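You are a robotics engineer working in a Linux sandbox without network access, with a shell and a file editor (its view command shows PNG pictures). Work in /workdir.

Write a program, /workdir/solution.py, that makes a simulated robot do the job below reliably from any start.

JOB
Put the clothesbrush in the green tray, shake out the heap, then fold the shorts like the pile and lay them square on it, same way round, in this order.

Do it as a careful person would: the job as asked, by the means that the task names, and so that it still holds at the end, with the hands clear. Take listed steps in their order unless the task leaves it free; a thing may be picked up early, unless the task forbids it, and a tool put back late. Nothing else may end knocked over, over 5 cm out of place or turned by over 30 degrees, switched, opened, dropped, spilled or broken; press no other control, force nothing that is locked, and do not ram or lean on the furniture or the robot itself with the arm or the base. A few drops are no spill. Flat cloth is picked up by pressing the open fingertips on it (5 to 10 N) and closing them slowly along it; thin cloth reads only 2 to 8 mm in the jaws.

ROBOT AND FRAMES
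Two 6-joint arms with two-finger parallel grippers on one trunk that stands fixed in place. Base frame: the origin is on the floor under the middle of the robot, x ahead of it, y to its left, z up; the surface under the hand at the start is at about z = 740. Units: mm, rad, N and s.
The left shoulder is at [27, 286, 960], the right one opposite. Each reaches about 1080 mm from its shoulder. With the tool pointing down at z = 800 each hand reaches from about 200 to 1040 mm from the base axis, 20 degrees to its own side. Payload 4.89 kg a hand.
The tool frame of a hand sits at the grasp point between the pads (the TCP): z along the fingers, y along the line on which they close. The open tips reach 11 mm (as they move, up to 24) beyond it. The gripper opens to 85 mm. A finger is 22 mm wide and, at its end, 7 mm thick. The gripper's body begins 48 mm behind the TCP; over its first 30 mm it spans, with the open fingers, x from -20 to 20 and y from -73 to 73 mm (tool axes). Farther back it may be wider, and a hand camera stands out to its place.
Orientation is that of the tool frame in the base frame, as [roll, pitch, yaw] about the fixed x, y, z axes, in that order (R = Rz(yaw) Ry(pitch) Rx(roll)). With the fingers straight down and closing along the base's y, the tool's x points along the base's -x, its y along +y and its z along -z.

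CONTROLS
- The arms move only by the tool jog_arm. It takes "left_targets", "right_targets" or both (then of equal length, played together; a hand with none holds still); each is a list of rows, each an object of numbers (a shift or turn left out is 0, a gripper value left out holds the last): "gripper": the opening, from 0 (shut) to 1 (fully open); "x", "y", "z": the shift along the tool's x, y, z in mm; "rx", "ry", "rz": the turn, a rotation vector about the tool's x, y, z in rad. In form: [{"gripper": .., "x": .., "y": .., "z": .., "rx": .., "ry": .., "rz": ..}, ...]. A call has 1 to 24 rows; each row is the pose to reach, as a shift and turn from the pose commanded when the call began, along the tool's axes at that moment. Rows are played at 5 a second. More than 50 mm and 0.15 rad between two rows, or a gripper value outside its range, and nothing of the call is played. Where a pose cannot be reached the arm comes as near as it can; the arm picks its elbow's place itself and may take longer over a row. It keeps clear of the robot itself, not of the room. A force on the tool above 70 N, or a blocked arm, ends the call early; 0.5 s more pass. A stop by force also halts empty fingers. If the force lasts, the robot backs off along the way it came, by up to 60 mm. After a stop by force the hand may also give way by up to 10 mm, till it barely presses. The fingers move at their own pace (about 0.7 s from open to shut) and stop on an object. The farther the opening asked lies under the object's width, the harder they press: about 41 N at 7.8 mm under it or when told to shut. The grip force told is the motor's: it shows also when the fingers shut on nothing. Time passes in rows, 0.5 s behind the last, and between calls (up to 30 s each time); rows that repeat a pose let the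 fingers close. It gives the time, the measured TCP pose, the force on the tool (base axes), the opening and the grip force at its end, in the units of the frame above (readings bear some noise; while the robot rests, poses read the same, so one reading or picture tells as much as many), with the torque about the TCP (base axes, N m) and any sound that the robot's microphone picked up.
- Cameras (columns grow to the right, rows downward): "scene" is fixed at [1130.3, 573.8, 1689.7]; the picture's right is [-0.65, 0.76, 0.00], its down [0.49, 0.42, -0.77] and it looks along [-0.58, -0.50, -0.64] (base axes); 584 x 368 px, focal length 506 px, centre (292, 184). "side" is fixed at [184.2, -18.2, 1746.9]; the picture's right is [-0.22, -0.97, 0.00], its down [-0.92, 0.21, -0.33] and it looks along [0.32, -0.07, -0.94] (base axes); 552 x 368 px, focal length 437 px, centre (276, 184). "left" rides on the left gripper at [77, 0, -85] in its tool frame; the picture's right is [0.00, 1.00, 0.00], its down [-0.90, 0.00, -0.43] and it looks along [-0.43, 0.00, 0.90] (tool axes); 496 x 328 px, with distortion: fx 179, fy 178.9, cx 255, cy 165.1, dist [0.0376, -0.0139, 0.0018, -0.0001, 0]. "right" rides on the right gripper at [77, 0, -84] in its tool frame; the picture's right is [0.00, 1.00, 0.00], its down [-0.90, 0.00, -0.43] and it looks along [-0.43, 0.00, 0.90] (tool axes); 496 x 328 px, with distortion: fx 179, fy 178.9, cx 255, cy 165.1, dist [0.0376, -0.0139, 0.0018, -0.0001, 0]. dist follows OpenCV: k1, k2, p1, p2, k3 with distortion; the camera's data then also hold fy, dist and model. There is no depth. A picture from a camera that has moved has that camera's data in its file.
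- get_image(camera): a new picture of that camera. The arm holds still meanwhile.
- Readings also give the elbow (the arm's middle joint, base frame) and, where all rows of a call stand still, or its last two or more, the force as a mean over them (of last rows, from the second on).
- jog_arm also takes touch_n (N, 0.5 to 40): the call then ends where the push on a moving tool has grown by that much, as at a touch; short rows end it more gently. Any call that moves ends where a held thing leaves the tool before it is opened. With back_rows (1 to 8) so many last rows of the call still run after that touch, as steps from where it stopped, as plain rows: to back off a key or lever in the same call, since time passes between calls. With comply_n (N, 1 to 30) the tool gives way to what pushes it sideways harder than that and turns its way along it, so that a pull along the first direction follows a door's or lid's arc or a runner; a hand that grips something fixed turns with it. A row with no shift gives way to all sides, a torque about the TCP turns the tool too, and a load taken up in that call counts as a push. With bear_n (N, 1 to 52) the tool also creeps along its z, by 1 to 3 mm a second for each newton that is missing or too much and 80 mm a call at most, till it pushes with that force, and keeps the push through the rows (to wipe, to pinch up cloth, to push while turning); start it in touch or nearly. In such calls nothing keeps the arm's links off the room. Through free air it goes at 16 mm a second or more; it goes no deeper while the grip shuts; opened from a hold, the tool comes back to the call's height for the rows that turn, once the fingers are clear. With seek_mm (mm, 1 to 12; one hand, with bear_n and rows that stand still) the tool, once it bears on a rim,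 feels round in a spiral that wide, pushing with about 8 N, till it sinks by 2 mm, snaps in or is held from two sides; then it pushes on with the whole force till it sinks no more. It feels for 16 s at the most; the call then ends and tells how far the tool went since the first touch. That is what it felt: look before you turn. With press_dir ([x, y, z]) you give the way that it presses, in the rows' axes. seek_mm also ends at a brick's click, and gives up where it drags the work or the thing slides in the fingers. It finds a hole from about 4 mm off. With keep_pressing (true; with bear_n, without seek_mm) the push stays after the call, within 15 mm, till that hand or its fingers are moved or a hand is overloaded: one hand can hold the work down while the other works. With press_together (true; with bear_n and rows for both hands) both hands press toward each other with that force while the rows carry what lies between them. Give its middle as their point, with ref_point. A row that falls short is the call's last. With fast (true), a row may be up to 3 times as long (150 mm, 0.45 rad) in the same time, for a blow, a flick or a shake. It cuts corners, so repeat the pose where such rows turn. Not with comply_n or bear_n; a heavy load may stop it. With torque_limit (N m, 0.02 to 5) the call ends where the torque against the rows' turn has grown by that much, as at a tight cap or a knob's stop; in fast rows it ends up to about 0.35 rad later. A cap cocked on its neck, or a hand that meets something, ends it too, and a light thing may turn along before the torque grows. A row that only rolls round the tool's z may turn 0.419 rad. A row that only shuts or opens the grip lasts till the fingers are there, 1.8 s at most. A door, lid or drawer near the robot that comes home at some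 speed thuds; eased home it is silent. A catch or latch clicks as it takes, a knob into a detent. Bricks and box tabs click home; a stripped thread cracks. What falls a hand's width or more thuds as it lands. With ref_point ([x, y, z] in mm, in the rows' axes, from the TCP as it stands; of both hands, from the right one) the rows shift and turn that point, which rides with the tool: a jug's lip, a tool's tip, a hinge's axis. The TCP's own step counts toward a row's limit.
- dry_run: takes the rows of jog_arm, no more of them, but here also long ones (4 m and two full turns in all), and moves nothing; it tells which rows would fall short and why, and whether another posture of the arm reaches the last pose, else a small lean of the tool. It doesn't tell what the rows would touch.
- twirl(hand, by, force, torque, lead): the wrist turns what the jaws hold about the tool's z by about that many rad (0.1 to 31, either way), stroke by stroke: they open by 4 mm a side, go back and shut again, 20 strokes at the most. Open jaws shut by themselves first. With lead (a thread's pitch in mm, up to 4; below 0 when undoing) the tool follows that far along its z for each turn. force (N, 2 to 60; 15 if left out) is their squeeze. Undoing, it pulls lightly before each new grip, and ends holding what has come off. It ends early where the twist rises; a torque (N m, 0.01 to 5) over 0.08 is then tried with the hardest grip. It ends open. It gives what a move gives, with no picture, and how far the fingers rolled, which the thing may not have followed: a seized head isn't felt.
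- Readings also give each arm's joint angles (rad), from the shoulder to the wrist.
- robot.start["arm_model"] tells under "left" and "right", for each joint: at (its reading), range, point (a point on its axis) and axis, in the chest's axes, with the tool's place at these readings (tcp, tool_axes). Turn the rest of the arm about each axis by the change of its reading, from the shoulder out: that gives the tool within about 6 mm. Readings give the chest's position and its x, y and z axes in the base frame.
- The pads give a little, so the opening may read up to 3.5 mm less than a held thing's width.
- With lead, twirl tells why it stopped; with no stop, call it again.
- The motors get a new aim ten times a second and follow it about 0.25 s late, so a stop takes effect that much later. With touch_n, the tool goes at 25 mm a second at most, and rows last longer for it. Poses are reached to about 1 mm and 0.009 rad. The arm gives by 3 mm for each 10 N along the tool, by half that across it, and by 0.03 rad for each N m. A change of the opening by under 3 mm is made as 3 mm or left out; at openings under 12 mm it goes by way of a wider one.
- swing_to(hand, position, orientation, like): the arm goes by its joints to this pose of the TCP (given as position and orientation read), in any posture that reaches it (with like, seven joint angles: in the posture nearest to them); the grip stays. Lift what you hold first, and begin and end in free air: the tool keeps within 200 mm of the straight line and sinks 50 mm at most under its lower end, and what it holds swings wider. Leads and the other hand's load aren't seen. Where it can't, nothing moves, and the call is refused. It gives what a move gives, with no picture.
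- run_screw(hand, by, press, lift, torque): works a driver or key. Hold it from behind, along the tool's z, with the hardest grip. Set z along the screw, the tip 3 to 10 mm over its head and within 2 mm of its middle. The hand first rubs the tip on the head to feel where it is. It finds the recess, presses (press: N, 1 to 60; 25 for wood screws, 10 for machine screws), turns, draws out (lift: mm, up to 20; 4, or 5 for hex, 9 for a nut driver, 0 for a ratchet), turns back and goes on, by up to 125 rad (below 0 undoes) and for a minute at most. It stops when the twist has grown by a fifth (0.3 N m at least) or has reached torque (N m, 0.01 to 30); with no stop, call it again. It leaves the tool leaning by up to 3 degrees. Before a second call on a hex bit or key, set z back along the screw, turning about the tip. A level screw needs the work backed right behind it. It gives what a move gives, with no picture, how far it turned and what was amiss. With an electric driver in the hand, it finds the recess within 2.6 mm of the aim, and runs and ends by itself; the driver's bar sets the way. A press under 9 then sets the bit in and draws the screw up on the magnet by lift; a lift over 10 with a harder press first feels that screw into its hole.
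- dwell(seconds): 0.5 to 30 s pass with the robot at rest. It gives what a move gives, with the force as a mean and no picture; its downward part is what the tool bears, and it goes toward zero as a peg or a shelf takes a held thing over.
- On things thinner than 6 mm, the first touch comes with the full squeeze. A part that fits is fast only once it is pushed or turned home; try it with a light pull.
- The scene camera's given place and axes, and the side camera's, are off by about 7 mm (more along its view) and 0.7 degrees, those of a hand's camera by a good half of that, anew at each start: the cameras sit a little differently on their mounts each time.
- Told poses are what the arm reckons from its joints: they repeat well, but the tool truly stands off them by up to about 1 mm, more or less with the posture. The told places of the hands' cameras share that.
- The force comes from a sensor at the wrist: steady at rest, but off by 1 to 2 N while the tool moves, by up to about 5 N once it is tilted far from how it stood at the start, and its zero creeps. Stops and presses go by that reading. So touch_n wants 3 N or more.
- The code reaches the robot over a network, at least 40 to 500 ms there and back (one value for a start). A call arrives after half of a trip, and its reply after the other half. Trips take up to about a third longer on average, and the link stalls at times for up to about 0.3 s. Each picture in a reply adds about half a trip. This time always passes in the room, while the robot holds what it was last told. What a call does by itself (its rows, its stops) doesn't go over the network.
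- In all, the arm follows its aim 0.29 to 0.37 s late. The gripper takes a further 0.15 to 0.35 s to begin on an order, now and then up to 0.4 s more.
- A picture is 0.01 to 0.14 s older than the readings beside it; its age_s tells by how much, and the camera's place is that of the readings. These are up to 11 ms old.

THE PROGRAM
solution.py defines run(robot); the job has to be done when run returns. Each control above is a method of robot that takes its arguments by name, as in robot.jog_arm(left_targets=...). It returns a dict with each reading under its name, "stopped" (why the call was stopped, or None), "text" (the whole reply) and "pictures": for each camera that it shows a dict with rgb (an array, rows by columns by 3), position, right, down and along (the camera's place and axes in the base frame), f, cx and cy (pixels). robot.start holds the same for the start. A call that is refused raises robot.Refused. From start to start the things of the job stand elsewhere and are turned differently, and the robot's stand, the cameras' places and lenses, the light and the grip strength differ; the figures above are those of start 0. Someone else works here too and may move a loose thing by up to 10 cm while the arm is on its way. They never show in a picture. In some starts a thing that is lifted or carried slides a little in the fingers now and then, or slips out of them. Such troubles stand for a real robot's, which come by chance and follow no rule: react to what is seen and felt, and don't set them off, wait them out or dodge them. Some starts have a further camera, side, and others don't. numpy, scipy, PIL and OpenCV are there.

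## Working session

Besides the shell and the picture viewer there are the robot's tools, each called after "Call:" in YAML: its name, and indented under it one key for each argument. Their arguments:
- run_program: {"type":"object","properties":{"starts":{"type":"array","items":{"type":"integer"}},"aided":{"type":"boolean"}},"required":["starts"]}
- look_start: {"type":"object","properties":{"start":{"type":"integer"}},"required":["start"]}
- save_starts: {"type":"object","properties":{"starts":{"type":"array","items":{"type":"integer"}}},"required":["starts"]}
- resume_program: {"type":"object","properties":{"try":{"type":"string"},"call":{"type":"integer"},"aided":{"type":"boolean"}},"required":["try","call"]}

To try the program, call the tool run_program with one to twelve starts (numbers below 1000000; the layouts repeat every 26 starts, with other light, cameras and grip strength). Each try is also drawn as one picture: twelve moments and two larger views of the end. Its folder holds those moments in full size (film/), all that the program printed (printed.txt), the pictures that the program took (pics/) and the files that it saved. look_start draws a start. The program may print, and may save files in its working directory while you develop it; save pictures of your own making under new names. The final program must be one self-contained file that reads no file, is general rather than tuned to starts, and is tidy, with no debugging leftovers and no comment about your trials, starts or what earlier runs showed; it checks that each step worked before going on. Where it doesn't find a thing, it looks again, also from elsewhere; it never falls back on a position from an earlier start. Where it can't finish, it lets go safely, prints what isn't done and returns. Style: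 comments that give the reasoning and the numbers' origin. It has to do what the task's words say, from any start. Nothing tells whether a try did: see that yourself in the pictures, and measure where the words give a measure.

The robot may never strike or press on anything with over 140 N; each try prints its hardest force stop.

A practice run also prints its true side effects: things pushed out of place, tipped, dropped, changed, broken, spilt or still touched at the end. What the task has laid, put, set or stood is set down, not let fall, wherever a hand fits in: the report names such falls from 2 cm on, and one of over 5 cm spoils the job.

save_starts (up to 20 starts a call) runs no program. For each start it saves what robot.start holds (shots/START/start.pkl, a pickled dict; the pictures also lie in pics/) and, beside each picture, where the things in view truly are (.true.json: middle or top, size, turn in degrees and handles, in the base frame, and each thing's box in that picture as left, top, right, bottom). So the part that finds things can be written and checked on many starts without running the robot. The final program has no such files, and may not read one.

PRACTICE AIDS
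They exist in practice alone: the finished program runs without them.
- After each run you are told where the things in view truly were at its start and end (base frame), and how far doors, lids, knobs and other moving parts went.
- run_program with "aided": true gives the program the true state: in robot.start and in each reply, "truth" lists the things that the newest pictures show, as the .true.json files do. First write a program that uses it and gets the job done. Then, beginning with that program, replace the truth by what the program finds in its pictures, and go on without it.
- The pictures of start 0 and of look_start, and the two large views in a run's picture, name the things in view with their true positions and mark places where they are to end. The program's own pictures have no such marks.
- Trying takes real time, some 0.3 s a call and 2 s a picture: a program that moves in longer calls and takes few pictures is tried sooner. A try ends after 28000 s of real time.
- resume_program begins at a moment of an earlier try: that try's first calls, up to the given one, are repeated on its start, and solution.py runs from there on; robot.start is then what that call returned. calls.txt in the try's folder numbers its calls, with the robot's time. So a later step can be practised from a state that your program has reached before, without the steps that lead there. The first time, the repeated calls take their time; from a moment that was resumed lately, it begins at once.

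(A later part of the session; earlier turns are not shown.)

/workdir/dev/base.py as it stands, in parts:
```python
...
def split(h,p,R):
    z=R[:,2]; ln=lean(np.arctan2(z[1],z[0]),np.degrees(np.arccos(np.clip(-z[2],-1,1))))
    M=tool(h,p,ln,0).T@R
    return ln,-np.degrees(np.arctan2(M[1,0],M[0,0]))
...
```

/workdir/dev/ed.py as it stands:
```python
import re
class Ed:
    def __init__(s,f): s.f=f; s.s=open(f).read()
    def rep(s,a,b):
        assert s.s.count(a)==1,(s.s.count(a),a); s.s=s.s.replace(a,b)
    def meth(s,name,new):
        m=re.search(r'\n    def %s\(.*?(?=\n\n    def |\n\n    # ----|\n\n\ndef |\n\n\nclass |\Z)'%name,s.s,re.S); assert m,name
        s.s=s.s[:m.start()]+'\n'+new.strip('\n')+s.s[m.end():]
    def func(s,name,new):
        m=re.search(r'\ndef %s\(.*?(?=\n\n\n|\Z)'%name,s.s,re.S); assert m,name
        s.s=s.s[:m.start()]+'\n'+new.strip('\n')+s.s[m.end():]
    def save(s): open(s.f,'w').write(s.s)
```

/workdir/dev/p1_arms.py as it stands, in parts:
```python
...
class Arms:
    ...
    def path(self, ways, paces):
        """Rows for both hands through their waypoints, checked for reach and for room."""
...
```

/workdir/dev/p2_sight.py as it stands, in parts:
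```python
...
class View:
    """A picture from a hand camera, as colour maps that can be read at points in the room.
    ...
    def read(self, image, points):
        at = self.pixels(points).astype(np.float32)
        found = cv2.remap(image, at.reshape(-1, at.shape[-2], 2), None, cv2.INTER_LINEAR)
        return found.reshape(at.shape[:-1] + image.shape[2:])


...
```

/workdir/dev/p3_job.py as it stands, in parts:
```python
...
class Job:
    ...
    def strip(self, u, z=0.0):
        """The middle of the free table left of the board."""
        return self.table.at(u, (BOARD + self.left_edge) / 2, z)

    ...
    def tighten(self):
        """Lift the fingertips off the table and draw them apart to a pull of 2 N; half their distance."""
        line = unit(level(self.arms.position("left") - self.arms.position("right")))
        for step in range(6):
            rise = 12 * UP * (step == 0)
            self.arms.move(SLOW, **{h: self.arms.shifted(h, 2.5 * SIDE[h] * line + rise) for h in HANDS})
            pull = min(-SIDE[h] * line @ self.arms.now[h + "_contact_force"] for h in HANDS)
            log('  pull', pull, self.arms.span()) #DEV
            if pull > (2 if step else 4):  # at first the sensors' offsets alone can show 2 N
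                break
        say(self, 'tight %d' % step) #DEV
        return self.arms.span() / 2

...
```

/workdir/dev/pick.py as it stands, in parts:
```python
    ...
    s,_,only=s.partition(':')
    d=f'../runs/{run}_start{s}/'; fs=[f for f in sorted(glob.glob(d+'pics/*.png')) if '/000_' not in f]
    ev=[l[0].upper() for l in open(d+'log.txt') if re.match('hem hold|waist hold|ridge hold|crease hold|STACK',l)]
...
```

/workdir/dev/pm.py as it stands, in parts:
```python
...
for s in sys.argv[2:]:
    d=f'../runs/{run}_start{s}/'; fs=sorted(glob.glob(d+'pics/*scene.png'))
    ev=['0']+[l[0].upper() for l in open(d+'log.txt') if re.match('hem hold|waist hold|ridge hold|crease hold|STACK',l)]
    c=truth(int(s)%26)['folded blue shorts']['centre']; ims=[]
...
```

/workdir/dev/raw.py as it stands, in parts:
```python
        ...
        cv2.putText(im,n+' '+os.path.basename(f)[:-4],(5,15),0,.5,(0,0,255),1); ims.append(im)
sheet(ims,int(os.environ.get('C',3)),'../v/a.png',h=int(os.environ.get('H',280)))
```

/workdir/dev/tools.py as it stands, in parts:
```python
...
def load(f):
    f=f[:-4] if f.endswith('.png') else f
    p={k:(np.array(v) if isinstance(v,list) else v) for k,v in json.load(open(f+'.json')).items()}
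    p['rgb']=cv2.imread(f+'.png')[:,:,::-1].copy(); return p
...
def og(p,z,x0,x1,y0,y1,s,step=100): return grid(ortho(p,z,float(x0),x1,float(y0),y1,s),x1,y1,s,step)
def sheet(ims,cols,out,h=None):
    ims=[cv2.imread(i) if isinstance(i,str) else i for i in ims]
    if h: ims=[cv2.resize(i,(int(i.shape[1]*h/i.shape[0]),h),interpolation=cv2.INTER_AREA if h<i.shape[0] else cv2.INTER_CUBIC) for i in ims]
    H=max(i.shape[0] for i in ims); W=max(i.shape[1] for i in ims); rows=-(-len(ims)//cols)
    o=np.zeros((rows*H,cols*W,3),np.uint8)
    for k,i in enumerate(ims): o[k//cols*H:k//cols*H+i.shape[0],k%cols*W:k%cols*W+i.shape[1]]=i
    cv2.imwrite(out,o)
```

```bash
cd /workdir/dev; cat > wv.py <<'E'
import sys,os,glob,re
from tools import *
# pictures after each waist drag, grouped by variant
run=sys.argv[1]; G={}
for s in sys.argv[2].split(','):
    d=f'../runs/{run}_start{s}/'; fs=[f for f in sorted(glob.glob(d+'pics/*.png')) if '/000_' not in f]
    ev=[]; v=None
    for l in open(d+'log.txt'):
        if l.startswith('VARIANT'): v=l[8:].strip().replace(' ','')
        if re.match('hem hold|waist hold',l): ev.append((l[0],v))
    sc=[i for i,f in enumerate(fs) if 'scene' in f]
    for (e,v),i in zip(ev,sc):
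        if e!='w': continue
        nxt=[f for f in fs[i+1:] if 'scene' not in f and 'side' not in f][:1]
        if not nxt: continue
        p=load(nxt[0]); R=350; al=p['along']-.30*p['down']; c=p['position']+al*(745-p['position'][2])/al[2]
        im=og(p,748,c[0]-R+50,c[0]+R-50,c[1]-R,c[1]+R,2*R/330,1000); im=np.uint8(255*(im/255.)**.7)
        cv2.putText(im,f's{s} {v} '+os.path.basename(nxt[0])[:3],(5,im.shape[0]-8),0,.5,(0,0,255),2); G.setdefault(v,[]).append(im)
n=max(map(len,G.values())); ims=[]
for v in sorted(G): ims+=G[v]+[0*G[v][0]]*(n-len(G[v]))
sheet(ims,n,'../v/a.png')
E
python3 wv.py 028 6,9,13,21; grep -B3 -A3 'passed its' ../runs/028_start21/log.txt | cut -c1-170
```

```text
stretched 157 t=149 wall=645 ('l', [549, 246, 1329], [0.4, -2.9, -0.5], 4.8) ('r', [553, -84, 1330], [2.5, 6.5, -1.5], 2.4)
waist hold t=153 wall=658 ('l', [549, 246, 1329], [-0.1, -3.1, -0.2], 4.8) ('r', [553, -84, 1330], [1.5, 6.0, -1.4], 2.4)
   TRUE [[73.0, -38.0, 902.0], [164.0, 376.0, 854.0], [226.0, 334.0, 1286.0], [229.0, 27.0, 1312.0], [222.0, 215.0, 1314.0]] open 0.14 top 1329.0
stopped: stopped in row 24 (right hand): the force on the tool passed its limit at 70 N (the readings are from after th
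TROUBLE stopped in row 24 (right hand): the force on the tool passed its limit at 70 N (the readings are from after the stop); the commanded pose is now the measured one 
  tip 175.1 [658.0, 27.0, 1063.0] true 0 [650.0, 21.0, 1058.0]
took right t=183 wall=799 ('l', [720, 0, 1660], [0.1, -0.9, -2.8], 4.8) ('r', [652, 24, 1076], [7.9, 3.3, -2.0], 2.4)
span 588.43
```

View /workdir/v/a.png

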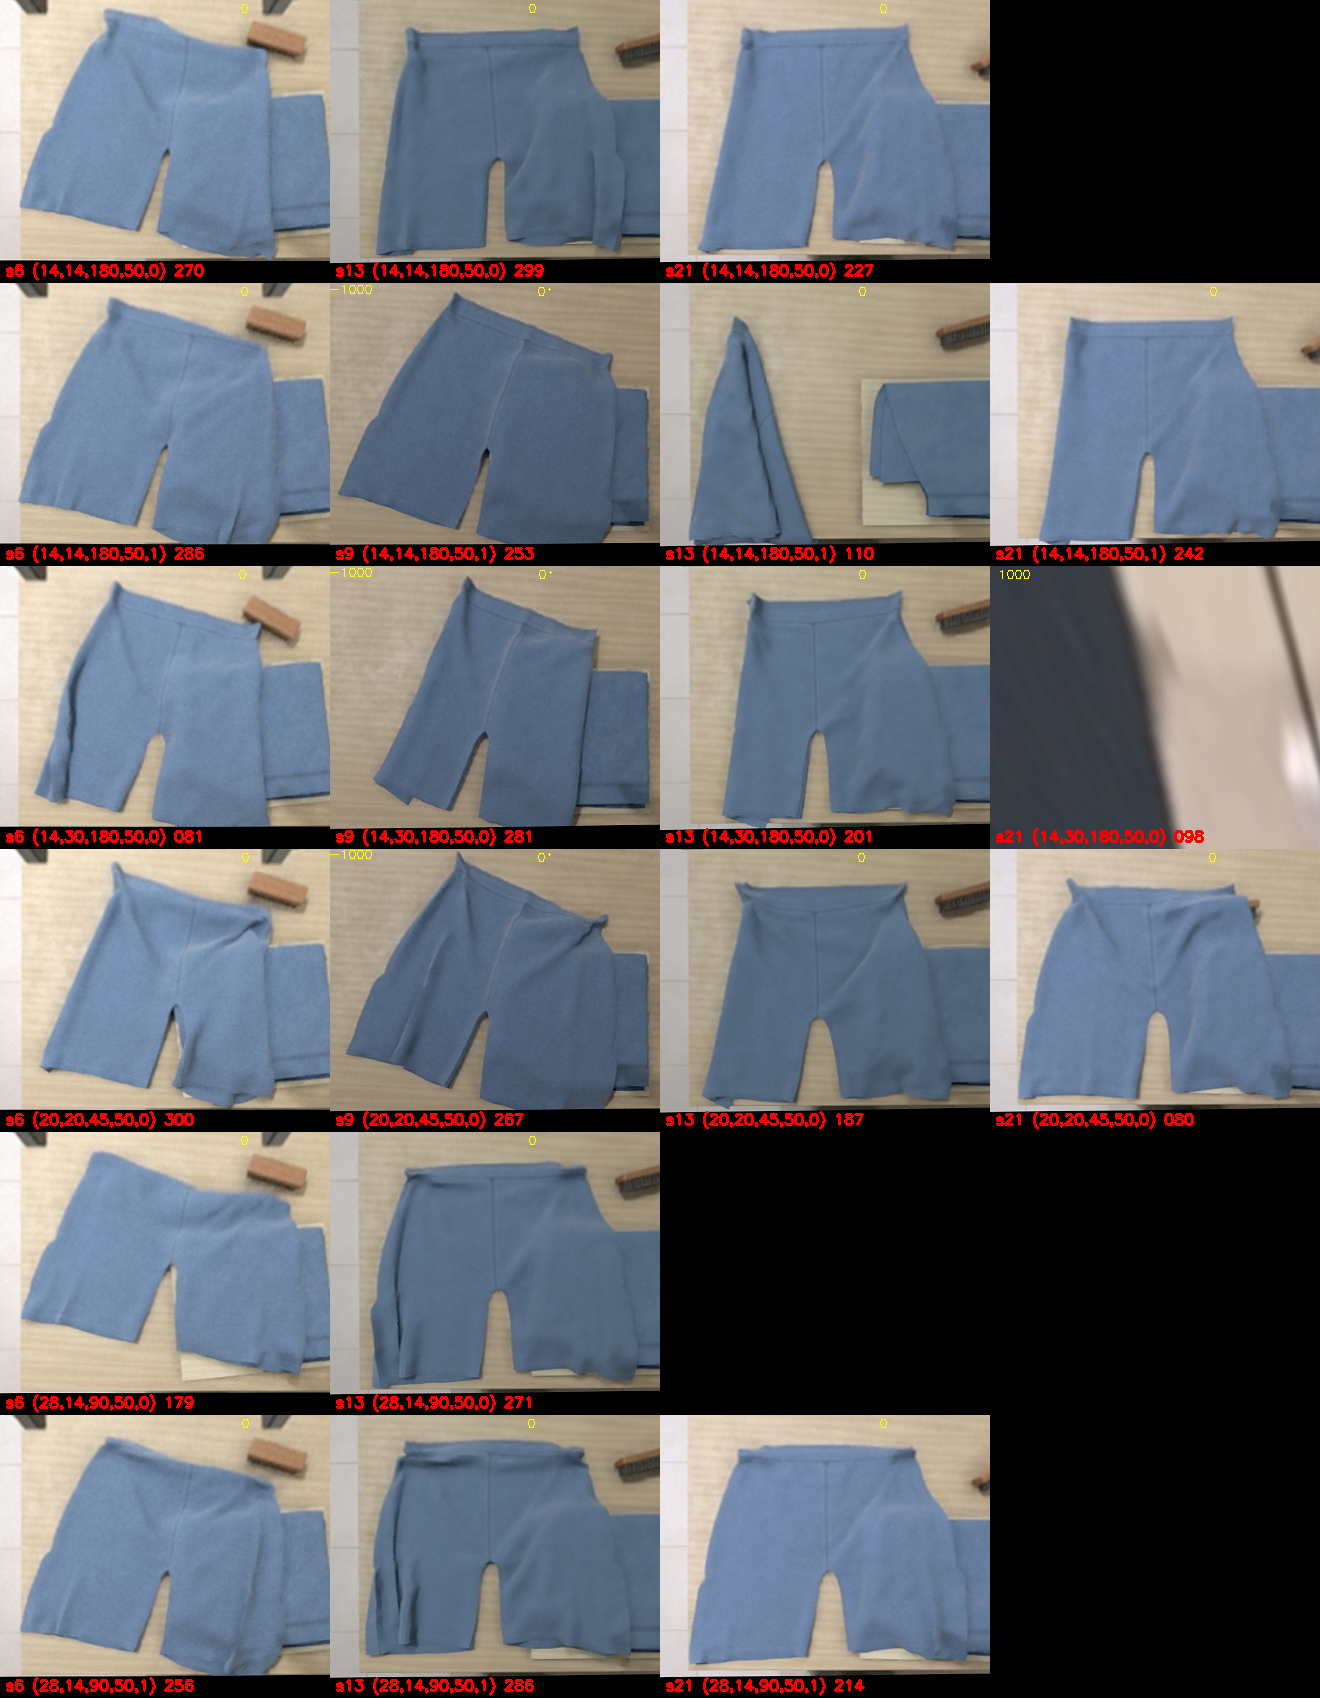

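```bash
cd /workdir/dev
cat > t_caught.py <<'E'
from tools import *
exec(open('p0_head.py').read()+open('p1_arms.py').read()+open('p2_sight.py').read())
def m(f,wood):
    c=load(f); v=View(c,None,wood)
    (top, bottom), (left, right) = np.int32(c["f"] * np.array([[0.5, 0.66], [-0.45, 0.45]]) + [[c["cy"]], [c["cx"]]])
    return [round(float((v.maps[k][top:bottom, left:right] > t).mean()),2) for k,t in (('cloth',.5),('cloth',.35),('hanging',.45),('hanging',.3))]
d='../runs/026_start2/pics/'; w=View(load(d+'002_left')).wood
for n in (84,89,93,162,2): print(n,m(d+'%03d_left'%n,w))
for s in (21,6,9,13):
    d=f'../runs/028_start{s}/pics/'; fs=sorted(f for f in glob.glob(d+'*.png') if '/000_' not in f); W={'left':View(load(fs[0])).wood,'right':View(load(fs[1])).wood}
    i=[k for k,f in enumerate(fs) if 'scene' in f][0]
    for f in [f for f in fs[i+1:] if 'side' not in f][:2]: print(s,os.path.basename(f),m(f,W[f.split('_')[-1][:-4]]))
E
python3 t_caught.py
```

```text
84 [0.41, 0.42, 0.41, 0.43]
89 [0.47, 0.47, 0.47, 0.48]
93 [0.5, 0.51, 0.51, 0.51]
162 [0.73, 0.74, 0.73, 0.74]
2 [0.0, 0.02, 0.0, 0.0]
21 061_left.png [0.0, 0.09, 0.0, 0.13]
21 062_right.png [0.11, 0.26, 0.02, 0.04]
6 060_left.png [0.0, 0.03, 0.0, 0.14]
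6 061_right.png [0.0, 0.1, 0.0, 0.02]
9 093_left.png [0.0, 0.01, 0.0, 0.02]
9 094_right.png [0.0, 0.38, 0.0, 0.05]
13 089_left.png [0.0, 0.01, 0.0, 0.02]
13 090_right.png [0.0, 0.22, 0.0, 0.03]
```

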